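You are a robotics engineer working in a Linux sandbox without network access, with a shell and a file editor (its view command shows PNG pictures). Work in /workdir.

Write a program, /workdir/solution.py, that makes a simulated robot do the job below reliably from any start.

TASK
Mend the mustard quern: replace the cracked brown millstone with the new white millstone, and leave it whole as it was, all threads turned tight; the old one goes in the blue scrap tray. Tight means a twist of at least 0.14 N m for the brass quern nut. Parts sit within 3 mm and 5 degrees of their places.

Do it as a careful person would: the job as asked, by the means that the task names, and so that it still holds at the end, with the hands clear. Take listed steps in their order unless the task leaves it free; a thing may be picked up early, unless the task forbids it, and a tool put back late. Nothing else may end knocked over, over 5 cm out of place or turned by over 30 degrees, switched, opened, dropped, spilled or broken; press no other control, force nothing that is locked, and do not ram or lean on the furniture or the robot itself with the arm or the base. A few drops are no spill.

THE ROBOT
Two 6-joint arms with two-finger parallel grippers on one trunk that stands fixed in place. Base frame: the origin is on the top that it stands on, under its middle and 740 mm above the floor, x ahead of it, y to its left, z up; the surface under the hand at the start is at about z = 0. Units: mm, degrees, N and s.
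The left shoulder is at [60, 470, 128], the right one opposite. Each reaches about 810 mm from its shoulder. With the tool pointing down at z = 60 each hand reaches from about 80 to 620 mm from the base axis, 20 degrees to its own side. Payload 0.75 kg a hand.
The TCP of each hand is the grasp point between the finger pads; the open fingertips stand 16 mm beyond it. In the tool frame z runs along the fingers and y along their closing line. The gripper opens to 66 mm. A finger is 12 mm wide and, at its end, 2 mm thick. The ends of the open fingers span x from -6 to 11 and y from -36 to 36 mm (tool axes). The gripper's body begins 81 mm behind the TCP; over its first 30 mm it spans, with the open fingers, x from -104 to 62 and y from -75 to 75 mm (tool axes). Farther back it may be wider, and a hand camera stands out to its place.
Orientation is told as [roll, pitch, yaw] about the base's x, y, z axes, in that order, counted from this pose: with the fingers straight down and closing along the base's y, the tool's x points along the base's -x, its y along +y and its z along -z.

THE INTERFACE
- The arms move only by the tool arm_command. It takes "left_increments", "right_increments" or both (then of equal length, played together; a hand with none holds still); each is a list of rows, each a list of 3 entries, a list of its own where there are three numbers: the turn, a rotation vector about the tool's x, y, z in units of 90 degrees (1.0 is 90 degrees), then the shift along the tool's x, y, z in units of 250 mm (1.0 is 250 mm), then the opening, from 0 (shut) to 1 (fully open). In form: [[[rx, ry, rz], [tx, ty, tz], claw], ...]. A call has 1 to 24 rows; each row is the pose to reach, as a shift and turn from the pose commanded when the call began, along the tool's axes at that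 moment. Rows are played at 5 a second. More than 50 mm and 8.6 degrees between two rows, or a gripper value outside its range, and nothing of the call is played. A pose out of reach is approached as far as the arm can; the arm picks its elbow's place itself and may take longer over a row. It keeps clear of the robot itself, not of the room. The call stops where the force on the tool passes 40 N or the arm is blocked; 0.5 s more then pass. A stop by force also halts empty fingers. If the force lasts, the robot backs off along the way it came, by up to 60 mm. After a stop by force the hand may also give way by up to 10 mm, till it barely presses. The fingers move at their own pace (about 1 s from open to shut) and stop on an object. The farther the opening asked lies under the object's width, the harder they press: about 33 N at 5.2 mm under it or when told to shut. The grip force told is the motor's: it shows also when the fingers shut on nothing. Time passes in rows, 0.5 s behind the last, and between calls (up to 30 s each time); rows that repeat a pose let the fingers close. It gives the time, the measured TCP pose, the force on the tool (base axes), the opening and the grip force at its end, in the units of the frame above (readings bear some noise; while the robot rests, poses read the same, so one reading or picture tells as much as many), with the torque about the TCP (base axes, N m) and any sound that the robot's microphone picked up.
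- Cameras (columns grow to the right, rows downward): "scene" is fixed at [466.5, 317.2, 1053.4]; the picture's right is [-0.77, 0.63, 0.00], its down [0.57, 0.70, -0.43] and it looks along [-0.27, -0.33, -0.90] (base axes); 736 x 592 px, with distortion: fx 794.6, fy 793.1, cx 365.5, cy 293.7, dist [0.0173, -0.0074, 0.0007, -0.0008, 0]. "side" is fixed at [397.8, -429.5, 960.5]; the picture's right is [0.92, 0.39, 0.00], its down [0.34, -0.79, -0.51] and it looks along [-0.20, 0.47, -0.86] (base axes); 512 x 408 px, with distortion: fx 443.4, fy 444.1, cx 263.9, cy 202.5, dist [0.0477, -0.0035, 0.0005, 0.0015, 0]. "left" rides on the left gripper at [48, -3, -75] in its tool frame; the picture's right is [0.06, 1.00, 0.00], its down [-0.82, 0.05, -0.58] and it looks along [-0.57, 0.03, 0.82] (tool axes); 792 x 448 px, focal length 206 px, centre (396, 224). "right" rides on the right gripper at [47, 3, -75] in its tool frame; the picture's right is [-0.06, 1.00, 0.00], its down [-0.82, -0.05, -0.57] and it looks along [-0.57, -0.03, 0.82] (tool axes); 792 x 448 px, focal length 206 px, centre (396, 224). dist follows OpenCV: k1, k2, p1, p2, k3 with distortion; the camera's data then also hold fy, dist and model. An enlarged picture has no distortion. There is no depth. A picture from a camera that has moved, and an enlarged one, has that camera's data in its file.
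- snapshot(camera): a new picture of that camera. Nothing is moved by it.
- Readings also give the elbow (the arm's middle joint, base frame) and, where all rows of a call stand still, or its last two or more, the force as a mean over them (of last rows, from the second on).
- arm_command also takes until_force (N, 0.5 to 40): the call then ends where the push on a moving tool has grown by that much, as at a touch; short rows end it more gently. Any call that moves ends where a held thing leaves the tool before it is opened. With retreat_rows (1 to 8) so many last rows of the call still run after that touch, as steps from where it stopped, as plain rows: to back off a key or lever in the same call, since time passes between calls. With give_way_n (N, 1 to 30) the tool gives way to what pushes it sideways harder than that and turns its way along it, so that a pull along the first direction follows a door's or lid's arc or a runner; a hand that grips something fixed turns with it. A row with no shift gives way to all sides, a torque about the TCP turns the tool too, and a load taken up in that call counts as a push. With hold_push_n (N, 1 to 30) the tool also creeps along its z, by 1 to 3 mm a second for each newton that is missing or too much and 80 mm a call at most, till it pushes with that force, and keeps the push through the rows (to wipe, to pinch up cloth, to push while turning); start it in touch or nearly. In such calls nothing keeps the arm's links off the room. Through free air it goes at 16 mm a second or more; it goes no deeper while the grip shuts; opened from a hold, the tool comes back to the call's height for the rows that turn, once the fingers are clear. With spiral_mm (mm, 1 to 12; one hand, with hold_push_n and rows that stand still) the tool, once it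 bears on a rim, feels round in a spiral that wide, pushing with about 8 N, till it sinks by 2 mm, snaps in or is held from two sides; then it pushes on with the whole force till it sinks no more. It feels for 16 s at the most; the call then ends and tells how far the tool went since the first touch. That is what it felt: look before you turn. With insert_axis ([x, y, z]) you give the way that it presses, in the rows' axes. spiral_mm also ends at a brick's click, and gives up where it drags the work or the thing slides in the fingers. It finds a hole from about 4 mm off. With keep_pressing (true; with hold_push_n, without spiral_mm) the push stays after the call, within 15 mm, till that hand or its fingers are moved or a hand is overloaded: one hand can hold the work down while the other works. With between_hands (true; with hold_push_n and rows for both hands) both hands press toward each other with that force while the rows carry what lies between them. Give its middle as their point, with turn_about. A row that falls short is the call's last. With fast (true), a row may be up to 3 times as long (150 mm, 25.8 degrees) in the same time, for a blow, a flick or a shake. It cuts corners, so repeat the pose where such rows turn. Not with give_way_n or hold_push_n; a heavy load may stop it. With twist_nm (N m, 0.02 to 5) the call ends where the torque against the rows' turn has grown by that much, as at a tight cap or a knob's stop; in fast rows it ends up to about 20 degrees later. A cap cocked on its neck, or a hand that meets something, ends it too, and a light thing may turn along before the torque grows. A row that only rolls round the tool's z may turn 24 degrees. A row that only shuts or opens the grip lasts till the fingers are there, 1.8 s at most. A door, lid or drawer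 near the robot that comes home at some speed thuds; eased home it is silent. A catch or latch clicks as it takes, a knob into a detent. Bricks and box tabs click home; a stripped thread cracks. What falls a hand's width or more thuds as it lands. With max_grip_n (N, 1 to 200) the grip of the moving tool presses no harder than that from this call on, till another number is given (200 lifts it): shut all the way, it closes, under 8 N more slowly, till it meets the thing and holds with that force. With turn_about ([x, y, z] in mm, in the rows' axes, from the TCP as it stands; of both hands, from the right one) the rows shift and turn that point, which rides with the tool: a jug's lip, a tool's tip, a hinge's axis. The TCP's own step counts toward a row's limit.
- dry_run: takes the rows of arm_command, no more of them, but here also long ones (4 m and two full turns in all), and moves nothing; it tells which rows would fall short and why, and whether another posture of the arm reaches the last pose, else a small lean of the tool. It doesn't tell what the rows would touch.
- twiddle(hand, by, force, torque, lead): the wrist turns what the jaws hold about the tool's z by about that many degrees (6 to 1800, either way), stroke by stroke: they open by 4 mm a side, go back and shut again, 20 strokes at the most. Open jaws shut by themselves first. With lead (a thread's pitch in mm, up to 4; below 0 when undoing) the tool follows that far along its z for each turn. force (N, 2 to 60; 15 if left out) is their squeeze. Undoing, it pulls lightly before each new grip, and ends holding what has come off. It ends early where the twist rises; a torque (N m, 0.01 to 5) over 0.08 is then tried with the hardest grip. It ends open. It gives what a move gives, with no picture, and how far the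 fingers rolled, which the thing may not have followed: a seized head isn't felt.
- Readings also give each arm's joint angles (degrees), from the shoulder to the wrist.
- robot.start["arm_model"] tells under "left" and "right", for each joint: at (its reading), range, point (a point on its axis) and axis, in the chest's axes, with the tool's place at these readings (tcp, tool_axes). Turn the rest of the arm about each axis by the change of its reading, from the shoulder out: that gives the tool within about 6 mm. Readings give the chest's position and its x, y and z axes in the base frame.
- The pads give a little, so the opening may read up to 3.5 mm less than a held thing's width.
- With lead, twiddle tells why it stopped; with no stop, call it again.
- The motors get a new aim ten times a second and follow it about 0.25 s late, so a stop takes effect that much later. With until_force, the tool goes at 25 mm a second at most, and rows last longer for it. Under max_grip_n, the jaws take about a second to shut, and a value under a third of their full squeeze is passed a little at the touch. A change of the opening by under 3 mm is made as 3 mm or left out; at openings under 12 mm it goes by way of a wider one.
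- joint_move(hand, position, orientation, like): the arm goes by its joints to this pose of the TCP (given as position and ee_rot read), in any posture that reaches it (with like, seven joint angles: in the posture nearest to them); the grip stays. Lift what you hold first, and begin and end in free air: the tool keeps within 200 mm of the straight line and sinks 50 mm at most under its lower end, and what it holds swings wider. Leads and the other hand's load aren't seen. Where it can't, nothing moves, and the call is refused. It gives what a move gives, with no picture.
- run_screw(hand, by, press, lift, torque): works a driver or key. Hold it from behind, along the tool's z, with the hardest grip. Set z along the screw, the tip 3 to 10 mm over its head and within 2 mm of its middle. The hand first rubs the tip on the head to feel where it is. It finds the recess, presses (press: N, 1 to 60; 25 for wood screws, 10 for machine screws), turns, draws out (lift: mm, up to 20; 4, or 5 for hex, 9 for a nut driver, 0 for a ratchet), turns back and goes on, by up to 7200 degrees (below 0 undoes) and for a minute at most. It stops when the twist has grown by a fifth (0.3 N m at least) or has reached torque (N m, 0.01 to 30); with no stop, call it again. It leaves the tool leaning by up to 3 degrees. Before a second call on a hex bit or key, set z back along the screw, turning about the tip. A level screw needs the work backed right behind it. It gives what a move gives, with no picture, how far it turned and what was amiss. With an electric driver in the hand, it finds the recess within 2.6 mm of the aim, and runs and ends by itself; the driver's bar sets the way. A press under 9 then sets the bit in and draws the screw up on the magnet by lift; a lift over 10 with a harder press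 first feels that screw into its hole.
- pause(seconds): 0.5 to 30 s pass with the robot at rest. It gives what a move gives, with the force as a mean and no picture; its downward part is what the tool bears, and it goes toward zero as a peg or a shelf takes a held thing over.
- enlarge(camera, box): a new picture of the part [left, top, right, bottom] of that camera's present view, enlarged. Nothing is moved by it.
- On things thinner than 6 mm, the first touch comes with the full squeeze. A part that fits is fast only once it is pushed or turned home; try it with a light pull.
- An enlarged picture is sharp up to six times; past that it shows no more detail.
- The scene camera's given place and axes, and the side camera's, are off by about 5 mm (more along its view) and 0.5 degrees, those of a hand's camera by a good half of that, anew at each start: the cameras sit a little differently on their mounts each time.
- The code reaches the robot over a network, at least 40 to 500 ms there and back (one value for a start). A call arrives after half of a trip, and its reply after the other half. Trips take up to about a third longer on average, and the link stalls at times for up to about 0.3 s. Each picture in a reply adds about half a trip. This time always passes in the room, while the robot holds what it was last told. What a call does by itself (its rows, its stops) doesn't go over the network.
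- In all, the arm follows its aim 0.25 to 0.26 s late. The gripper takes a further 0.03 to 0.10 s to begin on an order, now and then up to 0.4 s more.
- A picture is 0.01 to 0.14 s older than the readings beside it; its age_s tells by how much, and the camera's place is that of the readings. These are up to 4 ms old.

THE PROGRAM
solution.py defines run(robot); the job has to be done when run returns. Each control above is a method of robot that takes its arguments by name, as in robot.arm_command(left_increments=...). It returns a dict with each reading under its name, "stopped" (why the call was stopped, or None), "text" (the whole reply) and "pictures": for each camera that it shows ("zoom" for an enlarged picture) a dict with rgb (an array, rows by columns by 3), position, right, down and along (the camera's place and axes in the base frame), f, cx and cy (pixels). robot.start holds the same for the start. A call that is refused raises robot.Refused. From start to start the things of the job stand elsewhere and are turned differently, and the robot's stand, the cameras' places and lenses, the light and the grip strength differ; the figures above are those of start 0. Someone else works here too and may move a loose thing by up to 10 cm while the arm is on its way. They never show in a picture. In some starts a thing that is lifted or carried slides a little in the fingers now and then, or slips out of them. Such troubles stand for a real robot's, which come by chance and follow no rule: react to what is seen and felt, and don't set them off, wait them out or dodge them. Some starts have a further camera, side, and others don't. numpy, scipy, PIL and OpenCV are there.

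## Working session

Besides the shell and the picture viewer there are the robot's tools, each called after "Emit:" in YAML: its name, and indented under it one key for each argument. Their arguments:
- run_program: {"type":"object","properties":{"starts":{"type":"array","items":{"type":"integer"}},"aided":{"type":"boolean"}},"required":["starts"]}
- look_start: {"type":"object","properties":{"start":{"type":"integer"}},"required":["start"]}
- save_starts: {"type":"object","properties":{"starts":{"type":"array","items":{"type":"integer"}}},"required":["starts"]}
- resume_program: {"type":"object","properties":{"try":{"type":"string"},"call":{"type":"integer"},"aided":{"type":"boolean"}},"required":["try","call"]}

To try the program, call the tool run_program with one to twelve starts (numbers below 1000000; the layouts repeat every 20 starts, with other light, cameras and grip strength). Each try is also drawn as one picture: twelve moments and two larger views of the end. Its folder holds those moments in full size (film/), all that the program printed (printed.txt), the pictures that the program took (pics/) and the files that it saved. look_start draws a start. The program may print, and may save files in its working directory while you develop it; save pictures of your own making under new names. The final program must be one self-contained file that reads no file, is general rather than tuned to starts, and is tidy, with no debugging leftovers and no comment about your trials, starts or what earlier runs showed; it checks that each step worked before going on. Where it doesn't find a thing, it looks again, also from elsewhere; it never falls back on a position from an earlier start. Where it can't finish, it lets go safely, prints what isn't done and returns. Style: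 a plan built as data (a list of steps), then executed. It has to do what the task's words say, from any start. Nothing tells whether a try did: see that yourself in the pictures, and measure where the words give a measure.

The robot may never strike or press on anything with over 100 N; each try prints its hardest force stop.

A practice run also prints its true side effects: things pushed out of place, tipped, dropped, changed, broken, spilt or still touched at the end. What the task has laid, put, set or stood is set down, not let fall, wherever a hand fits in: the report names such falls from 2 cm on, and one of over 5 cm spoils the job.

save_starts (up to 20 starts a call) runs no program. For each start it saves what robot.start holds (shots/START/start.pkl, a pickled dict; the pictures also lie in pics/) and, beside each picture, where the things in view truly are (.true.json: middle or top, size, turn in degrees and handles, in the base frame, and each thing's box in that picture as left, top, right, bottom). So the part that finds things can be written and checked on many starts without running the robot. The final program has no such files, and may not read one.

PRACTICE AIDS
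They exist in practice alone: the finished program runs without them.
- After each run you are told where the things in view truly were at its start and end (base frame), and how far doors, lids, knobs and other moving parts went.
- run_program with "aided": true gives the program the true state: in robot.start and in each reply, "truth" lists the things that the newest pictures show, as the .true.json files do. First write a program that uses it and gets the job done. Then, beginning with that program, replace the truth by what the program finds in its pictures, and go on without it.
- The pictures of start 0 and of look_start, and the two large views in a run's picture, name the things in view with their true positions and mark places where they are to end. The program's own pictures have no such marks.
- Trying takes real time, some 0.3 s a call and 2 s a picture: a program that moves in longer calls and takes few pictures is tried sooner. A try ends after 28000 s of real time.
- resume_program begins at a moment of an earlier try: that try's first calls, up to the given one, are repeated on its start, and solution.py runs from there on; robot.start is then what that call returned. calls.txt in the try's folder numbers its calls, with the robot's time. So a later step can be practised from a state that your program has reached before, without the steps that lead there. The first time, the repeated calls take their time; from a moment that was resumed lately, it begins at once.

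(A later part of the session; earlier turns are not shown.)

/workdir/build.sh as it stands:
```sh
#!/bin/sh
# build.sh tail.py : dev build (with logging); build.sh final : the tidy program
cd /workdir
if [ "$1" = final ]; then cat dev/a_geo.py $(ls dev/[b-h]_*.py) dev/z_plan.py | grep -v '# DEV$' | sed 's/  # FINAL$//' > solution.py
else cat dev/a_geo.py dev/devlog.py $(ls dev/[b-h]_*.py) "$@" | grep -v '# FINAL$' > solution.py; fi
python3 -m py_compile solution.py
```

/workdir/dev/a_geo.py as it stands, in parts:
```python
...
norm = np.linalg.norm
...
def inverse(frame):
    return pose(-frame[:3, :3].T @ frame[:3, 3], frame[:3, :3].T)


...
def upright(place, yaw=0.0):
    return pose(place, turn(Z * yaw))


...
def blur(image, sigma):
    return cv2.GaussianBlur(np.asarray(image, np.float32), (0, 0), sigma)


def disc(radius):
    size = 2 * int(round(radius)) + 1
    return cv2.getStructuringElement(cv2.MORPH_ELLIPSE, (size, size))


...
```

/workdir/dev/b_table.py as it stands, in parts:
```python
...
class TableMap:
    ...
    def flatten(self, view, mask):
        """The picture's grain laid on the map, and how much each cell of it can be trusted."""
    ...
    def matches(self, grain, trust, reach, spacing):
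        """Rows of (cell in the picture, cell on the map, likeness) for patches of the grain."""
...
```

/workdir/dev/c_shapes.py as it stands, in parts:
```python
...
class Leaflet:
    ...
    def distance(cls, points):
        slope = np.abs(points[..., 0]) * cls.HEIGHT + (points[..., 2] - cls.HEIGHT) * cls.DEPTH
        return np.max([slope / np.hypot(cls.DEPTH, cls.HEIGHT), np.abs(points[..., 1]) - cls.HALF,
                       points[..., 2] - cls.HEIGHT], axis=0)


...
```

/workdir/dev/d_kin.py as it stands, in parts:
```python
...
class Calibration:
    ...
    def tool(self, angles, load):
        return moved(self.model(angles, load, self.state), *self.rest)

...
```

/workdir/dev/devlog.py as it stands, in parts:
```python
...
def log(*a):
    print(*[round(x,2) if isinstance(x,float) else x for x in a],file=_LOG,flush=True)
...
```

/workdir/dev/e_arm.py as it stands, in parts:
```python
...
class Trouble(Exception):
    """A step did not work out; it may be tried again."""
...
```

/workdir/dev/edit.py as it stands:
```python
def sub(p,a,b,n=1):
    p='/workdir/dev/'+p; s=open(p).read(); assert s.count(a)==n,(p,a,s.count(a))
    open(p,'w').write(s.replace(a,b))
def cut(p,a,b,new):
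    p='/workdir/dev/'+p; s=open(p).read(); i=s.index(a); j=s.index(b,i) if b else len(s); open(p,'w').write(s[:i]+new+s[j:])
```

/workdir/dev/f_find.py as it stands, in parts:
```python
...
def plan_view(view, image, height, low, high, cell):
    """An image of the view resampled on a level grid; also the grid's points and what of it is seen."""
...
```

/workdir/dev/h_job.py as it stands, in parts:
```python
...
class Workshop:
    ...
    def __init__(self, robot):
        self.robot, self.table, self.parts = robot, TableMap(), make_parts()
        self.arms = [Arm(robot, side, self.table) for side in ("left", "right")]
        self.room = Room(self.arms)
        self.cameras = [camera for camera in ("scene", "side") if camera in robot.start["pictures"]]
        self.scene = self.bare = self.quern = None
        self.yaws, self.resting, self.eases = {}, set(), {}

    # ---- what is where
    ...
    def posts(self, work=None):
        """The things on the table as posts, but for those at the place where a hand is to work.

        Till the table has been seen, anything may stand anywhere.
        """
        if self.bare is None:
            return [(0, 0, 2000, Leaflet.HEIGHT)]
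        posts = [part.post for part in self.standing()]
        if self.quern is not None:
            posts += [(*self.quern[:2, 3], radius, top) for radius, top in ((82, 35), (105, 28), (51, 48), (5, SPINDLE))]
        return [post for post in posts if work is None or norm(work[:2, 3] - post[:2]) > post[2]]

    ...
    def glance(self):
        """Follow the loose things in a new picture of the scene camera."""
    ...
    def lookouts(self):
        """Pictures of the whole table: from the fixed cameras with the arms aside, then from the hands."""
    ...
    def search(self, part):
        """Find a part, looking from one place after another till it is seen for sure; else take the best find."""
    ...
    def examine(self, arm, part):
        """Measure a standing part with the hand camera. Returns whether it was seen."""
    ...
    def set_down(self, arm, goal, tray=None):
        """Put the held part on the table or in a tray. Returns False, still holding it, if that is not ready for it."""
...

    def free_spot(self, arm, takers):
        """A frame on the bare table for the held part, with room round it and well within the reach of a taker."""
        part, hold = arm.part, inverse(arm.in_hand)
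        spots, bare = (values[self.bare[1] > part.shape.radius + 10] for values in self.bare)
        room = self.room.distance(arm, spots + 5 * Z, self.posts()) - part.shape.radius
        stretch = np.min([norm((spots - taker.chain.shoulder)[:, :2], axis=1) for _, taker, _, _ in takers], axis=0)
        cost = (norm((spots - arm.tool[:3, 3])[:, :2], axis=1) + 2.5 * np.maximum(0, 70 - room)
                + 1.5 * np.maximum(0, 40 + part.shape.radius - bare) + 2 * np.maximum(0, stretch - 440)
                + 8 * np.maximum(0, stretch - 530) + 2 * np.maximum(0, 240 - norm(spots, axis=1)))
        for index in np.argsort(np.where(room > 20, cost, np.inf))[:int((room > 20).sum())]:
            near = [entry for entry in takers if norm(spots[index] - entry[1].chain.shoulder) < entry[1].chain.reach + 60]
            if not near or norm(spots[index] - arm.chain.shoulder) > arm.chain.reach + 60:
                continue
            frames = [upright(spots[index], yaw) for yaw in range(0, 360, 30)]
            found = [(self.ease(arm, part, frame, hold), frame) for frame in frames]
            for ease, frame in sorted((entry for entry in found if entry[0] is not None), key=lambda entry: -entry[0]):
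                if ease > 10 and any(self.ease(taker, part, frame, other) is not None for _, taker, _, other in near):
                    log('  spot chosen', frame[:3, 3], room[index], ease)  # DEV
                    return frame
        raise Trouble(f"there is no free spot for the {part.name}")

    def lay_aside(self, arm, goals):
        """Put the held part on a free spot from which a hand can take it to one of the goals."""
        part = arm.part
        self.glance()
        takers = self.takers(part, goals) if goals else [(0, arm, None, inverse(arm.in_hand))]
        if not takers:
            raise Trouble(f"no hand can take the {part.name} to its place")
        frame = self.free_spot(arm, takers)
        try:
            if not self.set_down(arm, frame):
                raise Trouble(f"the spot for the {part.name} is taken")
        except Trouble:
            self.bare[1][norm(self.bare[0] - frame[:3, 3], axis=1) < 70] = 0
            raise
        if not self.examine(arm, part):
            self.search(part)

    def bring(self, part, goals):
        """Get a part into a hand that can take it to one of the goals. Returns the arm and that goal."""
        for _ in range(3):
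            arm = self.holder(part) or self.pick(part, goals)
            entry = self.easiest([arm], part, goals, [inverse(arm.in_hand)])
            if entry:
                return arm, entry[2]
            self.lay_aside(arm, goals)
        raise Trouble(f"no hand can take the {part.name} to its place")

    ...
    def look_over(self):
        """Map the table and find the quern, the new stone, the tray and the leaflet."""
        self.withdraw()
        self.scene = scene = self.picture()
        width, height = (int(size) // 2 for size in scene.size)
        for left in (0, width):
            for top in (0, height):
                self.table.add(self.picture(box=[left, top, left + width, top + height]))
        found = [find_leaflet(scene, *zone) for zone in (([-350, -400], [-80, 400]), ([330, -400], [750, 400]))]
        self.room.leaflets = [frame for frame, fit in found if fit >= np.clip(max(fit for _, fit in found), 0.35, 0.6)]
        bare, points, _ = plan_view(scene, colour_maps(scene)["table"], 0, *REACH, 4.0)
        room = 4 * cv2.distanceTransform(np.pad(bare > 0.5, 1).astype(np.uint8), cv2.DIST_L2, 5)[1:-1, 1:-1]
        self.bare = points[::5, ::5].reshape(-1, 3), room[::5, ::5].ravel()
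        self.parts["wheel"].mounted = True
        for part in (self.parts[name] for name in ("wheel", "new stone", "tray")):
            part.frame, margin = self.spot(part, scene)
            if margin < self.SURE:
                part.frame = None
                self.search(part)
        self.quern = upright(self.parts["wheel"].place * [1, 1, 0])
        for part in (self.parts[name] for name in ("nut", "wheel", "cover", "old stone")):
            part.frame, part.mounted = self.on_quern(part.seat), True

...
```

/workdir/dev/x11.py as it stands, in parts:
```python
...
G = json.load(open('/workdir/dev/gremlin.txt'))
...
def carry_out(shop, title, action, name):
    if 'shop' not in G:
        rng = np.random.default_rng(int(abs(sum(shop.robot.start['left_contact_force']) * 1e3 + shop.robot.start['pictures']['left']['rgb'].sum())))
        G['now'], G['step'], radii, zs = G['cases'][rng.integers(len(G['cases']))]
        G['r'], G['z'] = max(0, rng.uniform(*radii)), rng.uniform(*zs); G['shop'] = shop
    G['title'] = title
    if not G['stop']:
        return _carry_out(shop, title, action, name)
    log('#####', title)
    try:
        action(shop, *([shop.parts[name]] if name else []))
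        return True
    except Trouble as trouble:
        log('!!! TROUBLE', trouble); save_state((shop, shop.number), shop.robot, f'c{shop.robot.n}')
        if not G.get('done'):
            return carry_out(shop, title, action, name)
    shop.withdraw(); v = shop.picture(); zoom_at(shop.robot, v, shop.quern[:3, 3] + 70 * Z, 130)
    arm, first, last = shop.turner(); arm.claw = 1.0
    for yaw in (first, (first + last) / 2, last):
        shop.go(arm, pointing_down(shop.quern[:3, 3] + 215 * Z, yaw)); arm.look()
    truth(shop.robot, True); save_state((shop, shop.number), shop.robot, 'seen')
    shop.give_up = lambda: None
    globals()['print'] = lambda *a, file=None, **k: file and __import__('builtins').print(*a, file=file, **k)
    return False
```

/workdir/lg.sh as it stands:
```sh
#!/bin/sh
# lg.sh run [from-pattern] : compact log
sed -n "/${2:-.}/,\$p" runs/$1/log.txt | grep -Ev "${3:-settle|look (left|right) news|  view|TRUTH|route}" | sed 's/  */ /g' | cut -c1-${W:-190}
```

```bash
cd /workdir; cat dev/b_table.py dev/d_kin.py; W=170 ./lg.sh 040_start202 | grep -E "spot chosen|STATE|TROUBLE|leaflet" | head -30
```

```text
# ---------------------------------------------------------------- the table's grain

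def tint(rgb):
    """Log ratios red/green and blue/green, which do not change with the brightness."""
    logs = np.log(rgb + 6.0)
    return np.stack([logs[..., 0] - logs[..., 1], logs[..., 2] - logs[..., 1]], -1)


def table_colour(view):
    """The table's colour in a picture: that of the commonest green."""
    rgb = blur(view.rgb, 2)[::3, ::3].reshape(-1, 3)
    tints = tint(rgb)
    green = (rgb[:, 1] > 45) & (tints.sum(1) < -0.22) & (tints.max(1) < 0.12) & (tints.min(1) > -0.75)
    if green.sum() < 50:
        return np.array([90.0, 130.0, 105.0])
    middle = np.median(tints[green], axis=0)
    for _ in range(3):
        near = green & (norm(tints - middle, axis=1) < 0.12)
        if near.sum() < 25:
            return np.median(rgb[green], axis=0)
        middle = tints[near].mean(0)
    return np.median(rgb[near], axis=0)


def table_mask(view, colour):
    rgb = blur(view.rgb, 1.2)
    change = tint(rgb) - tint(colour)
    return ((norm(change, axis=-1) < 0.2) & (change.sum(-1) < 0.25)
            & (rgb[..., 1] > 0.35 * colour[1])).astype(np.float32) * view.clear


class TableMap:
    """The grain of the table top from above, one cell to the millimetre."""

    LOW, HIGH = np.array([-200, -620]), np.array([720, 620])
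    PATCH = 24

    def __init__(self):
        x, y = np.meshgrid(*(np.arange(a, b, dtype=float) for a, b in zip(self.LOW, self.HIGH)), indexing="ij")
        self.points = np.stack([x, y, np.zeros_like(x)], -1)
        self.total = np.zeros(x.shape, np.float32)
        self.weight = np.zeros(x.shape, np.float32)

    def flatten(self, view, mask):
        """The picture's grain laid on the map, and how much each cell of it can be trusted."""
        pixels = view.project(self.points).astype(np.float32)
        across = np.gradient(pixels, axis=0), np.gradient(pixels, axis=1)
        area = np.abs(across[0][..., 0] * across[1][..., 1] - across[0][..., 1] * across[1][..., 0])
        detail = area / (np.sqrt((across[0] ** 2).sum(-1) + (across[1] ** 2).sum(-1)) + 1e-6)
        seen = ((sample(mask, pixels) > 0.99) & (detail > 0.22)).astype(np.uint8)
        seen = cv2.erode(cv2.morphologyEx(seen, cv2.MORPH_CLOSE, disc(2)), disc(5)).astype(np.float32)
        light = np.log(view.rgb @ np.float32([0.3, 0.45, 0.25]) + 5)
        light = np.where(area > 3, sample(blur(light, 1.0), pixels), sample(light, pixels))
        grain = (blur(light * seen, 1.1) / (blur(seen, 1.1) + 1e-4)
                 - blur(light * seen, 4) / (blur(seen, 4) + 1e-4)) * seen
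        grain /= np.sqrt(blur(grain ** 2, 6) / (blur(seen, 6) + 1e-4) + 2e-5)
        return np.clip(grain, -2.5, 2.5), seen * np.minimum(area, 3)

    def add(self, view):
        grain, trust = self.flatten(view, table_mask(view, table_colour(view)))
        self.total += grain * trust
        self.weight += trust

    def matches(self, grain, trust, reach, spacing):
        """Rows of (cell in the picture, cell on the map, likeness) for patches of the grain."""
        known = self.total / (self.weight + 1e-6)
        half, found = self.PATCH, []
        share = cv2.blur(((trust > 0) & (self.weight > 0)).astype(np.float32), (2 * half, 2 * half))
        edge = half + reach
        for i in range(edge, grain.shape[0] - edge, spacing):
            for j in range(edge, grain.shape[1] - edge, spacing):
                if share[i, j] < 0.4:
                    continue
                patch = grain[i - half:i + half, j - half:j + half]
                power = patch ** 2
                score = cv2.matchTemplate(known[i - edge:i + edge, j - edge:j + edge], patch, cv2.TM_CCORR)
                score /= power.sum() + 1e-6
                a, b = np.unravel_index(np.argmax(score), score.shape)
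                if min(a, b) == 0 or max(a, b) == 2 * reach or score[a, b] < 0.2:
                    continue
                shift = np.array([a + peak_offset(*score[a - 1:a + 2, b]), b + peak_offset(*score[a, b - 1:b + 2])])
                cells = np.arange(-half, half)
                middle = np.array([i, j]) + np.array([power.sum(1) @ cells, power.sum(0) @ cells]) / power.sum()
                found.append([*middle, *(middle + shift - reach), score[a, b]])
        return np.array(found).reshape(-1, 5)

    def locate(self, view, reach):
        """Correct view.frame by the grain. Returns the fit's information matrix, or None."""
        mask, guess, information = table_mask(view, table_colour(view)), view.frame, None
        for _ in range(6):
            found = self.matches(*self.flatten(view, mask), reach, 20)
            keep = None
            if len(found) >= 10:
                keep = cv2.findHomography(found[:, :2], found[:, 2:4], cv2.RANSAC,
                                          2.5 if reach > 8 else 1.2, maxIters=20000)[1]
            if keep is None or keep.sum() < 10:
                break
            found = found[keep.ravel() > 0]
            ground = np.zeros((len(found), 1))
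            pixels = view.project(np.hstack([found[:, :2] + self.LOW, ground]))
            points = np.hstack([found[:, 2:4] + self.LOW, ground])
            rays = np.hstack([(pixels - view.centre) / view.focal, ground + 1])

            def misfit(change):
                frame = moved(view.frame, change[:3], change[3:])
                along = rays @ frame[:3, :3].T
                hits = frame[:3, 3] - along * (frame[2, 3] / np.minimum(along[:, 2:], -1e-3))
                return ((hits - points)[:, :2] * (np.minimum(found[:, 4:], 0.8) / 0.6) ** 2).ravel()

            fit = least_squares(misfit, np.zeros(6), loss="soft_l1", f_scale=0.3)
            view.frame = moved(view.frame, fit.x[:3], fit.x[3:])
            travel = np.median(norm(found[:, 2:4] - found[:, :2], axis=1))
            if travel < 1.0 and keep.mean() > 0.5:
                information = fit.jac.T @ fit.jac / (6 * max(np.mean(fit.fun ** 2), 0.01))
                self.last = (len(found), keep.mean(), np.sqrt(np.mean(fit.fun ** 2)), np.median(found[:, 4]))  # DEV
                break
            reach = 20 if reach > 20 else 6
        if information is None:
            view.frame = guess
        return information


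def peak_offset(before, at, after):
    """Where a parabola through three neighbouring values peaks."""
    return np.clip(0.5 * (before - after) / np.minimum(before - 2 * at + after, -1e-9), -0.5, 0.5)


# ---------------------------------------------------------------- kinematics and calibration

JOINTS = [0, 1, 3, 4, 5, 6]


class Chain:
    """The nominal kinematics of one arm, from the robot's own arm model; mirrored joints are counted like the others."""

    def __init__(self, start, side):
        model = start["arm_model"][side]
        chest = np.array(start["chest position"], float)
        self.sense = np.where([True, False, False, True, False, True], np.sign(model["axis"][0][2]), 1.0)
        self.at = np.array(model["at"], float)[JOINTS] * self.sense
        self.limits = np.array(model["range"], float)[JOINTS]
        self.points = np.array(model["point"], float)[JOINTS] + chest
        self.axes = unit(np.array(model["axis"], float)[JOINTS]) * self.sense[:, None]
        self.tool = pose(model["tcp"] + chest, Rotation.from_matrix(np.array(model["tool_axes"]).T).as_matrix())
        self.twists = np.zeros((6, 4, 4))
        self.twists[:, :3, :3] = np.cross(np.eye(3), self.axes[:, None])
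        self.twists[:, :3, 3] = np.cross(self.points, self.axes)
        self.shoulder = self.points[1]
        self.reach = norm(np.diff(self.points[[1, 2, 4]], axis=0), axis=1).sum()
        self.hand = norm(self.tool[:3, 3] - self.points[4])

    def solve(self, angles):
        """The tool's pose, and each joint's point and axis."""
        changes = np.radians(angles - self.at)[:, None, None]
        steps = np.eye(4) + np.sin(changes) * self.twists + (1 - np.cos(changes)) * self.twists @ self.twists
        frames = np.array(list(accumulate(steps, np.matmul)))
        points = (frames[:, :3, :3] @ self.points[..., None])[..., 0] + frames[:, :3, 3]
        return frames[-1] @ self.tool, points, (frames[:, :3, :3] @ self.axes[..., None])[..., 0]

    def jacobian(self, angles):
        tool, points, axes = self.solve(angles)
        return tool, np.vstack([np.radians(np.cross(axes, tool[:3, 3] - points)).T, axes.T])

    def levers(self, angles):
        """How far the tool hangs out from each joint's axis, in units of 300 mm."""
        return np.degrees(self.jacobian(angles)[1][2]) / -300

    def burden(self, angles, load):
        """The share of the shoulder motor's strength that it takes to lift the arm with a load."""
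        tool, points, _ = self.solve(angles)
        levers = norm((np.array([points[2], points[4], tool[:3, 3]]) - self.shoulder)[:, :2], axis=1)
        return levers @ [1.85, 1.8, 0.4 + 0.42 * load] / 1850

    def invert(self, goal, angles, model=None):
        """Joint angles near the given ones that reach the goal, or None; model may correct the tool's pose."""
        angles = np.array(angles, float)
        for _ in range(25):
            tool, jacobian = self.jacobian(angles)
            error = np.concatenate(gap(model(angles) if model else tool, goal))
            if norm(error) < 0.02:
                return angles
            step = np.linalg.solve(jacobian.T @ jacobian + 1e-4 * np.eye(6), jacobian.T @ error)
            angles += step * min(1.0, 25 / np.abs(step).max())
        return None

    def allows(self, angles):
        return (angles is not None and bool(np.all(np.abs(angles - self.limits.mean(1)) < np.ptp(self.limits, axis=1) / 2 - 4))
                and angles[2] > 22 and angles[4] > 12)


class Calibration:
    """Where a hand truly is on the table map for given joint readings: a Kalman filter over the
    joints' zero errors, their sag, the hand camera's seat and the map's offset and scale."""

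    SPREAD = np.array([1.5, 1, 1, 3, 3, 3, 0.4, 0.4, 0.6, 0.3, 0.3, 0.3, 7, 7, 1, 0.5, 0.4, 0.4, 0.5, 0.5, 0.8])
    NOISE = np.array([0.35, 0.35, 0.35, 0.09, 0.09, 0.09])

    def __init__(self, chain, mount):
        self.chain, self.mount = chain, mount
        self.state, self.covariance = np.zeros(len(self.SPREAD)), np.diag(self.SPREAD ** 2)
        self.rest = np.zeros(3), np.zeros(3)
        self.sightings = 0

    def model(self, angles, load, state):
        levers, errors = self.chain.levers(angles), state[:6].copy()
        errors[1:3] += levers[1:3] * (state[16:18] + load * state[18:20])
        errors[3:5] += levers[3:5] * load * state[20]
        tool = self.chain.solve(angles + errors)[0]
        tool[:3, 3] = (tool[:3, 3] + state[12:15]) * (1 + state[15] / 100)
        return tool

    def seat(self, state):
        return pose(state[6:9], turn(state[9:12])) @ self.mount

    def tool(self, angles, load):
        return moved(self.model(angles, load, self.state), *self.rest)

    def camera(self, angles, load):
        return self.tool(angles, load) @ self.seat(self.state)

    def angles_for(self, goal, angles, load):
        """The joint readings at which the hand is truly at the goal, or None."""
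        return self.chain.invert(goal, angles, lambda trial: self.tool(trial, load))

    def learn(self, angles, load, camera, information):
        """Take in one located picture. A picture that contradicts the others is refused."""
        def misfit(state):
            return np.concatenate(gap(self.model(angles, load, state) @ self.seat(state), camera))

        noise, state = np.linalg.inv(information) + np.diag(self.NOISE ** 2), self.state
        for _ in range(3):
            error = misfit(state)
            slopes = np.stack([(error - misfit(state + step)) * 100 for step in np.eye(len(state)) / 100], 1)
            news = error + slopes @ (state - self.state)
            weight = np.linalg.inv(slopes @ self.covariance @ slopes.T + noise)
            gain = self.covariance @ slopes.T @ weight
            state = self.state + gain @ news
        self.news = news, news @ weight @ news  # DEV
        if news @ weight @ news > 400:
            return False
        self.state, self.covariance = state, self.covariance - gain @ slopes @ self.covariance
        floor = np.diag(self.NOISE ** 2)
        left = floor @ np.linalg.solve(noise, misfit(state))
        modelled = self.model(angles, load, state)
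        seen = moved(modelled @ self.seat(state), left[:3], left[3:]) @ inverse(self.seat(state))
        self.rest = gap(modelled, seen)
        self.sightings += 1
        return True
leaflet [-210. 100. 0.] 0.0 0.41501883
leaflet [490. 86. 0.] 183.5 1.1054406
== STATE 1 call 8
== STATE 2 call 20
== STATE 3 call 86
 spot chosen [150. 240. 0.] 73.68 39.65
== STATE 4 call 98
 spot chosen [ 10. 240. 0.] 69.08 35.5
== STATE 5 call 120
!!! TROUBLE there is no free spot for the cover 
== STATE c134 call 134
!!! TROUBLE there is no free spot for the cover 
== STATE c136 call 136
!!! TROUBLE there is no free spot for the cover 
== STATE c138 call 138
!!! TROUBLE there is no free spot for the cover 
== STATE c140 call 140
!!! TROUBLE there is no free spot for the cover 
== STATE c142 call 142
!!! TROUBLE there is no free spot for the cover 
== STATE c144 call 144
!!! TROUBLE there is no free spot for the cover 
== STATE c146 call 146
!!! TROUBLE there is no free spot for the cover 
== STATE c148 call 148
```

```bash
cd /workdir; cat slips.py | head -30; python3 slips.py '0[2-3]*' 2>&1 | cut -c1-220 | tail -40
```

```text
import sys,re,glob
for f in sorted(sum((glob.glob(f'/workdir/runs/{g}/log.txt') for g in sys.argv[1:]),[])):
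    L=open(f).read().split('\n');step='';g=None
    for i,l in enumerate(L):
        if l.startswith('#####'): step=l[6:26]
        if l.startswith(('gripped','pulled')): g=re.search(r'(\S+) tool \[(.*?)\]',l).groups()
        if 'slipped out' in l:
            s=next((re.search(r'STOP (\S+) tool \[(.*?)\].*row (\d+)',x) for x in L[i-4:i] if 'STOP' in x),None)
            key={'nut':'NUT','wheel':'WHL','cracked':'OLD','white':'NEW','cover':'COV'};k=next(v for a,v in key.items() if a in l)
            t=re.search(k+r' [^|]*',L[i+1])
            r=lambda s:[round(float(x)) for x in s.split()]
            print(f[14:26],step,'| grip',r(g[1]),'| slip after',s and (round(float(s[1])-float(g[0]),1),r(s[2]),'row',s[3]),'|',t and t[0])
026_start16/ start the nut on its | grip [229, -180, 20] | slip after (2.0, [230, -178, 51], 'row', '6') | NUT 228,-179,7 y41 t0 
026_start25/ lay the nut aside | grip [141, -14, 163] | slip after (9.7, [170, -200, 67], 'row', '18') | NUT 154,-200,7 y109 t0 
026_start35/ put the white millst | grip [250, 219, 46] | slip after (6.9, [287, 12, 197], 'row', '14') | NEW 286,60,21 y49 t0 
026_start8/l put the white millst | grip [309, 220, 43] | slip after (6.0, [254, 84, 172], 'row', '11') | NEW 295,144,21 y-37 t0 
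026_start8/l put the white millst | grip [295, 139, 43] | slip after (1.7, [295, 140, 74], 'row', '7') | NEW 297,146,21 y-35 t0 
026_start8/l start the nut on its | grip [130, 199, 19] | slip after (5.1, [130, 199, 93], 'row', '5') | NUT 117,188,13 y135 t90 
032_start8/l start the nut on its | grip [115, 184, 18] | slip after (5.3, [115, 183, 95], 'row', '6') | NUT 135,194,7 y112 t180 
035_start8/l start the nut on its | grip [130, 199, 18] | slip after (5.4, [130, 199, 93], 'row', '5') | NUT 129,199,7 y157 t0 
036_start40/ lay the nut aside | grip [185, -63, 157] | slip after (15.8, [289, -222, 31], 'row', '10') | NUT 289,-230,7 y7 t0 
036_start40/ take the hand wheel  | grip [182, -64, 122] | slip after (1.8, [183, -63, 179], 'row', '7') | WHL 182,-69,122 y97 t0 
036_start44/ unscrew the nut | grip [185, -76, 160] | slip after (1.7, [185, -77, 201], 'row', '5') | NUT 171,-96,118 y105 t172 
036_start44/ lay the nut aside | grip [182, -80, 141] | slip after (1.2, [182, -80, 157], 'row', '3') | NUT 171,-96,118 y105 t174 
036_start59/ put the white millst | grip [141, 125, 45] | slip after (4.6, [140, 124, 94], 'row', '4') | NEW 132,124,21 y-81 t0 
037_start100 lay the nut aside | grip [198, -71, 158] | slip after None | None
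037_start101 unscrew the nut | grip [268, -83, 163] | slip after None | None
037_start102 unscrew the nut | grip [226, 65, 162] | slip after None | None
037_start103 unscrew the nut | grip [165, 20, 160] | slip after None | None
037_start105 unscrew the nut | grip [138, -17, 159] | slip after None | None
037_start106 unscrew the nut | grip [126, 22, 159] | slip after None | None
037_start107 lay the nut aside | grip [127, 26, 162] | slip after None | None
037_start108 lay the nut aside | grip [166, 24, 158] | slip after None | None
037_start109 lay the nut aside | grip [225, -36, 159] | slip after None | None
037_start110 unscrew the nut | grip [276, 18, 160] | slip after None | None
037_start112 lay the nut aside | grip [187, 38, 160] | slip after None | None
037_start119 lay the nut aside | grip [270, 30, 160] | slip after None | None
038_start120 take the hand wheel  | grip [173, -73, 126] | slip after (2.0, [173, -74, 186], 'row', '7') | None
038_start120 put the cracked mill | grip [173, -74, 94] | slip after None | None
038_start121 unscrew the nut | grip [256, -86, 159] | slip after (2.0, [256, -87, 208], 'row', '9') | None
038_start121 take the hand wheel  | grip [256, -87, 124] | slip after None | None
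038_start122 put the cracked mill | grip [219, 65, 95] | slip after None | None
038_start123 take the hand wheel  | grip [154, 18, 124] | slip after None | None
038_start126 put the hand wheel b | grip [310, 302, 36] | slip after (5.2, [293, 205, 113], 'row', '7') | None
038_start127 take the hand wheel  | grip [129, 27, 125] | slip after None | None
038_start129 take the hand wheel  | grip [224, -32, 127] | slip after (2.0, [223, -32, 184], 'row', '7') | None
038_start130 take the hand wheel  | grip [263, 18, 124] | slip after None | None
038_start132 take the hand wheel  | grip [178, 41, 125] | slip after None | None
038_start134 take the hand wheel  | grip [270, -87, 124] | slip after None | None
038_start139 take the hand wheel  | grip [277, 20, 126] | slip after None | None
```

```bash
cd /workdir; cat > /tmp/e.py <<'EOF'
exec(open('/workdir/dev/edit.py').read())
sub('b_table.py','''    """The grain of the table top from above, one cell to the millimetre."""''','''    """The grain of the table top from above, one cell to the millimetre, and where the table has been seen bare."""''')
sub('b_table.py','''        self.total = np.zeros(x.shape, np.float32)
        self.weight = np.zeros(x.shape, np.float32)
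''','''        self.total, self.weight, self.bare = np.zeros((3, *x.shape), np.float32)
''')
sub('b_table.py','''        self.weight += trust
''','''        self.weight += trust
        self.bare += trust

    def spots(self, margin):
        """Points with a margin of bare table round them; for each, that table's width and how much of it is mapped."""
        bare = cv2.morphologyEx((self.bare > 0).astype(np.uint8), cv2.MORPH_CLOSE, disc(5))
        pieces = cv2.connectedComponents(np.pad(bare, 1))[1]
        top = pieces == 1 + np.argmax(np.bincount(pieces.ravel())[1:])
        width = cv2.distanceTransform(top.astype(np.uint8), cv2.DIST_L2, 5)[1:-1, 1:-1] + 5
        mapped = cv2.blur((self.weight > 0).astype(np.float32), (100, 100))
        return (values[::20, ::20][width[::20, ::20] > margin] for values in (self.points, width, mapped))
''')
sub('b_table.py','''            found = self.matches(*self.flatten(view, mask), reach, 20)
            keep = None
''','''            grain, trust = self.flatten(view, mask)
            found, keep = self.matches(grain, trust, reach, 20), None
''')
sub('b_table.py','''                self.last = (len''','''                self.bare += trust
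                self.last = (len''')
sub('h_job.py','''        self.scene = self.bare = self.quern = None
        self.yaws, self.resting, self.eases = {}, set(), {}
''','''        self.scene = self.quern = None
        self.yaws, self.resting, self.eases, self.bad_spots = {}, set(), {}, []
''')
sub('h_job.py','''        if self.bare is None:
            return [(0, 0, 2000''','''        if self.scene is None:
            return [(0, 0, 2000''')
cut('h_job.py','''        bare, points, _ = plan_view(scene''','''        self.parts["wheel"].mounted = True''','')
cut('h_job.py','''    def free_spot(self''','''    def bring(self''','''    def free_spot(self, arm, takers):
        """A frame on the bare table for the held part, with room round it and well within the reach of a taker."""
        part, hold = arm.part, inverse(arm.in_hand)
        spots, bare, mapped = self.table.spots(part.shape.radius + 10)
        room = self.room.distance(arm, spots + 5 * Z, self.posts() + self.bad_spots) - part.shape.radius
        stretch = np.min([norm((spots - taker.chain.shoulder)[:, :2], axis=1) for _, taker, _, _ in takers], axis=0)
        cost = (norm((spots - arm.tool[:3, 3])[:, :2], axis=1) + 2.5 * np.maximum(0, 70 - room) + 200 * (1 - mapped)
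                + 1.5 * np.maximum(0, 40 + part.shape.radius - bare) + 2 * np.maximum(0, stretch - 440)
                + 8 * np.maximum(0, stretch - 530) + 2 * np.maximum(0, 240 - norm(spots, axis=1)))
        for (least_room, least_ease), index in product(((20, 10), (10, -50)), np.argsort(cost)):
            near = [entry for entry in takers if norm(spots[index] - entry[1].chain.shoulder) < entry[1].chain.reach + 60]
            if room[index] < least_room or not near or norm(spots[index] - arm.chain.shoulder) > arm.chain.reach + 60:
                continue
            frames = [upright(spots[index], yaw) for yaw in range(0, 360, 30)]
            found = [(self.ease(arm, part, frame, hold), frame) for frame in frames]
            for ease, frame in sorted((entry for entry in found if entry[0] is not None), key=lambda entry: -entry[0]):
                if ease > least_ease and any(self.ease(taker, part, frame, other) is not None for _, taker, _, other in near):
                    log('  spot chosen', frame[:3, 3], room[index], ease, mapped[index])  # DEV
                    return frame
        return None

    def lay_aside(self, arm, goals):
        """Put the held part on a free spot from which a hand can take it to one of the goals."""
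        part = arm.part
        self.glance()
        takers = self.takers(part, goals) if goals else [(0, arm, None, inverse(arm.in_hand))]
        if not takers:
            raise Trouble(f"no hand can take the {part.name} to its place")
        frame = self.free_spot(arm, takers)
        if frame is None:
            list(self.lookouts())
            raise Trouble(f"there is no free spot for the {part.name}")
        self.bad_spots.append((*frame[:2, 3], 0, 50))
        if not self.set_down(arm, frame):
            raise Trouble(f"the spot for the {part.name} is taken")
        self.bad_spots.pop()
        if not self.examine(arm, part):
            self.search(part)

''')
EOF
cat dev/edit.py; python3 /tmp/e.py; grep -n "mounted = True" -B3 -A3 dev/h_job.py | head -30
```

```text
def sub(p,a,b,n=1):
    p='/workdir/dev/'+p; s=open(p).read(); assert s.count(a)==n,(p,a,s.count(a))
    open(p,'w').write(s.replace(a,b))
def cut(p,a,b,new):
    p='/workdir/dev/'+p; s=open(p).read(); i=s.index(a); j=s.index(b,i) if b else len(s); open(p,'w').write(s[:i]+new+s[j:])
624-                self.table.add(self.picture(box=[left, top, left + width, top + height]))
625-        found = [find_leaflet(scene, *zone) for zone in (([-350, -400], [-80, 400]), ([330, -400], [750, 400]))]
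626-        self.room.leaflets = [frame for frame, fit in found if fit >= np.clip(max(fit for _, fit in found), 0.35, 0.6)]
627:        self.parts["wheel"].mounted = True
628-        for part in (self.parts[name] for name in ("wheel", "new stone", "tray")):
629-            part.frame, margin = self.spot(part, scene)
630-            if margin < self.SURE:
```

```bash
cd /workdir; cat > /tmp/e.py <<'EOF'
exec(open('/workdir/dev/edit.py').read())
sub('h_job.py','(*frame[:2, 3], 0, 50)','(*frame[:2, 3], 25, 50)')
sub('x11.py','''        rng = np.random.default_rng(int(abs(sum(shop.robot.start['left_contact_force']) * 1e3 + shop.robot.start['pictures']['left']['rgb'].sum())))
        G['now'], G['step'], radii, zs = G['cases'][rng.integers(len(G['cases']))]
''','''        S = int(os.getcwd().split('start')[-1].split('_')[0]); rng = np.random.default_rng(S + G.get('seed', 0))
        G['now'], G['step'], radii, zs = G['cases'][S % len(G['cases'])]
        G['back'] = any(w in G['step'] for w in ('back', 'white', 'start')) and radii[1] > 0
''')
EOF
python3 /tmp/e.py
cat > dev/gremlin.txt <<'EOF'
{"stop":true,"cases":[["cover","cover off",[2,35],[140,141]],["cracked millstone","cracked",[2,35],[140,141]],["cover","cover off",[35,75],[140,141]],["cracked millstone","cracked",[35,75],[140,141]],["cover","cover off",[75,125],[140,141]],["cracked millstone","cracked",[75,125],[140,141]]]}
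EOF
./build.sh dev/z_plan.py dev/x11.py
```

```text
(no output)
```

Emit:
run_program:
  starts: [202,140,141,142,143,144,145,146,147,148,149,151]

```text
start 202: the program ran to its end; ended at 574 s after 340 calls; force stops 0; side effects: none; picture: runs/041_start202/film.png
truly, at the start (base frame, mm): new white millstone middle [290.0, 202.0, 21.0], turned -172.0 degrees; yellow stone cover middle [218.0, 70.0, 73.0], turned -90.0 degrees; red hand wheel middle [218.0, 69.0, 122.0], turned -90.0 degrees; brass quern nut middle [218.0, 70.0, 133.0], turned -90.0 degrees; cracked brown millstone middle [218.0, 70.0, 69.0], turned -90.0 degrees; quern scrap top [185.0, -180.0, 4.0], turned -110.0 degrees; quern leaflet middle [483.0, 86.0, 133.0], turned -88.0 degrees; blue scrap tray middle [185.0, -180.0, 15.0], turned -110.0 degrees
truly, at the end (base frame, mm): new white millstone middle [218.0, 69.0, 69.0], turned -150.0 degrees; yellow stone cover middle [219.0, 70.0, 73.0], turned -90.0 degrees; red hand wheel middle [218.0, 69.0, 122.0], turned -87.0 degrees; brass quern nut middle [218.0, 70.0, 133.0], turned -22.0 degrees; cracked brown millstone middle [184.0, -181.0, 25.0], turned -89.0 degrees; quern scrap top [186.0, -178.0, 4.0], turned -110.0 degrees; blue scrap tray middle [186.0, -178.0, 15.0], turned -110.0 degrees
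The quern is mended.

start 140: the program ran to its end; ended at 262 s after 150 calls; force stops 0; side effects: none; picture: runs/041_start140/film.png
truly, at the start (base frame, mm): new white millstone middle [147.0, -279.0, 21.0], turned 156.0 degrees; yellow stone cover middle [182.0, -70.0, 73.0], turned 90.0 degrees; red hand wheel middle [182.0, -69.0, 122.0], turned 90.0 degrees; brass quern nut middle [182.0, -70.0, 133.0], turned 90.0 degrees; quern scrap top [233.0, 105.0, 4.0], turned 60.0 degrees
truly, at the end (base frame, mm): new white millstone middle [147.0, -279.0, 21.0], turned 156.0 degrees; yellow stone cover middle [311.0, -233.0, 38.0], turned 134.0 degrees; red hand wheel middle [391.0, -143.0, 32.0], turned 127.0 degrees; brass quern nut middle [302.0, -224.0, 7.0], turned 41.0 degrees; cracked brown millstone middle [182.0, -70.0, 69.0], turned 90.0 degrees; quern scrap top [233.0, 105.0, 4.0], turned 60.0 degrees; blue scrap tray middle [233.0, 105.0, 15.0], turned 60.0 degrees; quern leaflet middle [-166.0, 38.0, 133.0], turned 89.0 degrees

start 141: the program ran to its end; ended at 633 s after 359 calls; force stops 0; side effects: none; picture: runs/041_start141/film.png
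truly, at the start (base frame, mm): new white millstone middle [349.0, 152.0, 21.0], turned -33.0 degrees; yellow stone cover middle [268.0, -80.0, 73.0], turned -90.0 degrees; red hand wheel middle [268.0, -81.0, 122.0], turned -90.0 degrees; brass quern nut middle [268.0, -80.0, 133.0], turned -90.0 degrees; cracked brown millstone middle [268.0, -80.0, 69.0], turned -90.0 degrees; quern scrap top [312.0, -268.0, 4.0], turned -67.0 degrees; blue scrap tray middle [312.0, -268.0, 15.0], turned -67.0 degrees; quern leaflet middle [579.0, -53.0, 133.0], turned -99.0 degrees
truly, at the end (base frame, mm): new white millstone middle [268.0, -81.0, 69.0], turned -30.0 degrees; yellow stone cover middle [268.0, -81.0, 73.0], turned -90.0 degrees; red hand wheel middle [268.0, -81.0, 122.0], turned -90.0 degrees; brass quern nut middle [268.0, -80.0, 133.0], turned -29.0 degrees; cracked brown millstone middle [313.0, -265.0, 25.0], turned -121.0 degrees; quern scrap top [312.0, -268.0, 4.0], turned -67.0 degrees; blue scrap tray middle [312.0, -268.0, 15.0], turned -67.0 degrees
The quern is mended.

start 142: the program ran to its end; ended at 259 s after 152 calls; force stops 0; side effects: none; picture: runs/041_start142/film.png
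truly, at the start (base frame, mm): new white millstone middle [290.0, 202.0, 21.0], turned -172.0 degrees; yellow stone cover middle [218.0, 70.0, 73.0], turned -90.0 degrees; red hand wheel middle [218.0, 69.0, 122.0], turned -90.0 degrees; brass quern nut middle [218.0, 70.0, 133.0], turned -90.0 degrees; cracked brown millstone middle [218.0, 70.0, 69.0], turned -90.0 degrees; quern scrap top [185.0, -180.0, 4.0], turned -110.0 degrees; quern leaflet middle [483.0, 87.0, 133.0], turned -88.0 degrees; blue scrap tray middle [185.0, -180.0, 15.0], turned -110.0 degrees
truly, at the end (base frame, mm): new white millstone middle [291.0, 202.0, 21.0], turned -172.0 degrees; yellow stone cover middle [257.0, 187.0, 55.0], turned -72.0 degrees; red hand wheel middle [14.0, 245.0, 32.0], turned -151.0 degrees; brass quern nut middle [157.0, 245.0, 7.0], turned -89.0 degrees; cracked brown millstone middle [218.0, 70.0, 69.0], turned -90.0 degrees; quern scrap top [185.0, -180.0, 4.0], turned -110.0 degrees; quern leaflet middle [483.0, 87.0, 133.0], turned -88.0 degrees; blue scrap tray middle [185.0, -180.0, 15.0], turned -110.0 degrees

start 143: the program ran to its end; ended at 632 s after 351 calls; force stops 0; side effects: none; picture: runs/041_start143/film.png
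truly, at the start (base frame, mm): new white millstone middle [218.0, 174.0, 21.0], turned 178.0 degrees; yellow stone cover middle [168.0, 20.0, 73.0], turned -90.0 degrees; red hand wheel middle [168.0, 19.0, 122.0], turned -90.0 degrees; brass quern nut middle [168.0, 20.0, 133.0], turned -90.0 degrees; cracked brown millstone middle [168.0, 20.0, 69.0], turned -90.0 degrees; quern scrap top [197.0, -165.0, 4.0], turned -77.0 degrees; quern leaflet middle [444.0, -103.0, 133.0], turned -88.0 degrees; blue scrap tray middle [197.0, -165.0, 15.0], turned -77.0 degrees
truly, at the end (base frame, mm): new white millstone middle [168.0, 20.0, 69.0], turned 31.0 degrees; yellow stone cover middle [168.0, 20.0, 73.0], turned -90.0 degrees; red hand wheel middle [168.0, 19.0, 122.0], turned -93.0 degrees; brass quern nut middle [168.0, 20.0, 133.0], turned 94.0 degrees; cracked brown millstone middle [197.0, -166.0, 25.0], turned -120.0 degrees; quern scrap top [197.0, -165.0, 4.0], turned -77.0 degrees; quern leaflet middle [444.0, -103.0, 133.0], turned -88.0 degrees; blue scrap tray middle [197.0, -165.0, 15.0], turned -77.0 degrees
The quern is mended.

start 144: the program ran to its end; ended at 305 s after 148 calls; force stops 0; side effects: none; picture: runs/041_start144/film.png
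truly, at the start (base frame, mm): new white millstone middle [35.0, -167.0, 21.0], turned 101.0 degrees; yellow stone cover middle [182.0, -70.0, 73.0], turned 90.0 degrees; red hand wheel middle [182.0, -69.0, 122.0], turned 90.0 degrees; brass quern nut middle [182.0, -70.0, 133.0], turned 90.0 degrees; cracked brown millstone middle [182.0, -70.0, 69.0], turned 90.0 degrees; quern scrap top [248.0, 138.0, 4.0], turned 91.0 degrees; blue scrap tray middle [248.0, 138.0, 15.0], turned 91.0 degrees
truly, at the end (base frame, mm): new white millstone middle [35.0, -167.0, 21.0], turned 101.0 degrees; yellow stone cover middle [305.0, -366.0, 55.0], turned 174.0 degrees; red hand wheel middle [223.0, -303.0, 32.0], turned 119.0 degrees; brass quern nut middle [345.0, -167.0, 7.0], turned -22.0 degrees; cracked brown millstone middle [182.0, -70.0, 69.0], turned 90.0 degrees; quern scrap top [248.0, 138.0, 4.0], turned 91.0 degrees; blue scrap tray middle [248.0, 138.0, 15.0], turned 91.0 degrees; quern leaflet middle [-184.0, -27.0, 133.0], turned 90.0 degrees

start 145: the program ran to its end; ended at 445 s after 267 calls; force stops 0; side effects: quern old was dropped, not set down; picture: runs/041_start145/film.png
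truly, at the start (base frame, mm): new white millstone middle [7.0, -184.0, 21.0], turned 152.0 degrees; yellow stone cover middle [132.0, -20.0, 73.0], turned 90.0 degrees; red hand wheel middle [132.0, -19.0, 122.0], turned 90.0 degrees; brass quern nut middle [132.0, -20.0, 133.0], turned 90.0 degrees; quern scrap top [246.0, 202.0, 4.0], turned 95.0 degrees; blue scrap tray middle [246.0, 202.0, 15.0], turned 95.0 degrees
truly, at the end (base frame, mm): new white millstone middle [7.0, -184.0, 21.0], turned 152.0 degrees; yellow stone cover middle [221.0, -315.0, 38.0], turned 120.0 degrees; red hand wheel middle [319.0, -154.0, 32.0], turned 119.0 degrees; brass quern nut middle [140.0, -215.0, 7.0], turned 79.0 degrees; cracked brown millstone middle [167.0, -11.0, 98.0], turned 104.0 degrees; quern scrap top [246.0, 202.0, 4.0], turned 95.0 degrees; blue scrap tray middle [246.0, 202.0, 15.0], turned 95.0 degrees; quern leaflet middle [-213.0, 23.0, 133.0], turned 95.0 degrees

start 146: the program ran to its end; ended at 452 s after 218 calls; force stops 0; side effects: none; picture: runs/041_start146/film.png
truly, at the start (base frame, mm): new white millstone middle [126.0, -197.0, 21.0], turned 79.0 degrees; yellow stone cover middle [132.0, 30.0, 73.0], turned 90.0 degrees; red hand wheel middle [132.0, 31.0, 122.0], turned 90.0 degrees; brass quern nut middle [132.0, 30.0, 133.0], turned 90.0 degrees; cracked brown millstone middle [132.0, 30.0, 69.0], turned 90.0 degrees; quern scrap top [83.0, 235.0, 4.0], turned 87.0 degrees; blue scrap tray middle [83.0, 235.0, 15.0], turned 87.0 degrees
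truly, at the end (base frame, mm): new white millstone middle [126.0, -197.0, 21.0], turned 79.0 degrees; yellow stone cover middle [158.0, -126.0, 52.0], turned 115.0 degrees; red hand wheel middle [359.0, -269.0, 32.0], turned 89.0 degrees; brass quern nut middle [258.0, 166.0, 7.0], turned 18.0 degrees; cracked brown millstone middle [132.0, 30.0, 69.0], turned 90.0 degrees; quern scrap top [83.0, 235.0, 4.0], turned 87.0 degrees; blue scrap tray middle [83.0, 235.0, 15.0], turned 87.0 degrees; quern leaflet middle [-210.0, 19.0, 133.0], turned 101.0 degrees

start 147: the program ran to its end; ended at 378 s after 181 calls; force stops 0; side effects: quern old was dropped, not set down; picture: runs/041_start147/film.png
truly, at the start (base frame, mm): new white millstone middle [167.0, -207.0, 21.0], turned -41.0 degrees; yellow stone cover middle [132.0, 30.0, 73.0], turned 90.0 degrees; red hand wheel middle [132.0, 31.0, 122.0], turned 90.0 degrees; brass quern nut middle [132.0, 30.0, 133.0], turned 90.0 degrees; cracked brown millstone middle [132.0, 30.0, 69.0], turned 90.0 degrees; quern scrap top [72.0, 237.0, 4.0], turned 101.0 degrees; blue scrap tray middle [72.0, 237.0, 15.0], turned 101.0 degrees
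truly, at the end (base frame, mm): new white millstone middle [167.0, -207.0, 21.0], turned -41.0 degrees; yellow stone cover middle [264.0, 262.0, 38.0], turned 60.0 degrees; red hand wheel middle [365.0, 64.0, 32.0], turned -1.0 degrees; brass quern nut middle [265.0, 161.0, 7.0], turned -42.0 degrees; cracked brown millstone middle [-290.0, 326.0, 50.0], turned 151.0 degrees; quern scrap top [55.0, 283.0, 4.0], turned 87.0 degrees; quern leaflet middle [-170.0, -39.0, 133.0], turned 93.0 degrees; blue scrap tray middle [55.0, 283.0, 15.0], turned 87.0 degrees

start 148: the program ran to its end; ended at 265 s after 149 calls; force stops 0; side effects: none; picture: runs/041_start148/film.png
truly, at the start (base frame, mm): new white millstone middle [308.0, 224.0, 21.0], turned -36.0 degrees; yellow stone cover middle [168.0, 20.0, 73.0], turned -90.0 degrees; red hand wheel middle [168.0, 19.0, 122.0], turned -90.0 degrees; brass quern nut middle [168.0, 20.0, 133.0], turned -90.0 degrees; cracked brown millstone middle [168.0, 20.0, 69.0], turned -90.0 degrees; quern scrap top [293.0, -185.0, 4.0], turned -76.0 degrees; blue scrap tray middle [293.0, -185.0, 15.0], turned -76.0 degrees; quern leaflet middle [536.0, -33.0, 133.0], turned -100.0 degrees
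truly, at the end (base frame, mm): new white millstone middle [308.0, 224.0, 21.0], turned -36.0 degrees; yellow stone cover middle [235.0, 183.0, 52.0], turned -80.0 degrees; red hand wheel middle [23.0, 234.0, 32.0], turned -149.0 degrees; brass quern nut middle [165.0, 212.0, 7.0], turned -119.0 degrees; cracked brown millstone middle [168.0, 20.0, 69.0], turned -90.0 degrees; quern scrap top [293.0, -185.0, 4.0], turned -76.0 degrees; blue scrap tray middle [293.0, -185.0, 15.0], turned -76.0 degrees; quern leaflet middle [536.0, -33.0, 133.0], turned -100.0 degrees

start 149: the program ran to its end; ended at 745 s after 351 calls; force stops 0; side effects: none; picture: runs/041_start149/film.png
truly, at the start (base frame, mm): new white millstone middle [255.0, 183.0, 21.0], turned -106.0 degrees; yellow stone cover middle [218.0, -30.0, 73.0], turned -90.0 degrees; red hand wheel middle [218.0, -31.0, 122.0], turned -90.0 degrees; brass quern nut middle [218.0, -30.0, 133.0], turned -90.0 degrees; cracked brown millstone middle [218.0, -30.0, 69.0], turned -90.0 degrees; quern scrap top [243.0, -224.0, 4.0], turned -109.0 degrees; blue scrap tray middle [243.0, -224.0, 15.0], turned -109.0 degrees; quern leaflet middle [529.0, -40.0, 133.0], turned -70.0 degrees
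truly, at the end (base frame, mm): new white millstone middle [218.0, -30.0, 69.0], turned -90.0 degrees; yellow stone cover middle [217.0, -29.0, 73.0], turned -91.0 degrees; red hand wheel middle [218.0, -31.0, 122.0], turned -90.0 degrees; brass quern nut middle [218.0, -30.0, 133.0], turned -22.0 degrees; cracked brown millstone middle [245.0, -225.0, 25.0], turned -89.0 degrees; quern scrap top [243.0, -224.0, 4.0], turned -109.0 degrees; blue scrap tray middle [243.0, -224.0, 15.0], turned -109.0 degrees
The quern is mended.

start 151: the program ran to its end; ended at 307 s after 178 calls; force stops 0; side effects: quern old was dropped, not set down; picture: runs/041_start151/film.png
truly, at the start (base frame, mm): new white millstone middle [212.0, 221.0, 21.0], turned -50.0 degrees; yellow stone cover middle [268.0, -80.0, 73.0], turned -90.0 degrees; red hand wheel middle [268.0, -81.0, 122.0], turned -90.0 degrees; brass quern nut middle [268.0, -80.0, 133.0], turned -90.0 degrees; cracked brown millstone middle [268.0, -80.0, 69.0], turned -90.0 degrees; quern scrap top [230.0, -239.0, 4.0], turned -95.0 degrees; blue scrap tray middle [230.0, -239.0, 15.0], turned -95.0 degrees; quern leaflet middle [565.0, -31.0, 133.0], turned -76.0 degrees
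truly, at the end (base frame, mm): new white millstone middle [212.0, 221.0, 21.0], turned -50.0 degrees; yellow stone cover middle [1.0, -243.0, 38.0], turned -60.0 degrees; red hand wheel middle [423.0, -344.0, 32.0], turned -180.0 degrees; brass quern nut middle [407.0, -202.0, 7.0], turned 119.0 degrees; cracked brown millstone middle [241.0, -283.0, 25.0], turned 53.0 degrees; quern scrap top [228.0, -256.0, 4.0], turned -98.0 degrees; blue scrap tray middle [228.0, -256.0, 15.0], turned -98.0 degrees; quern leaflet middle [565.0, -31.0, 133.0], turned -76.0 degrees
```

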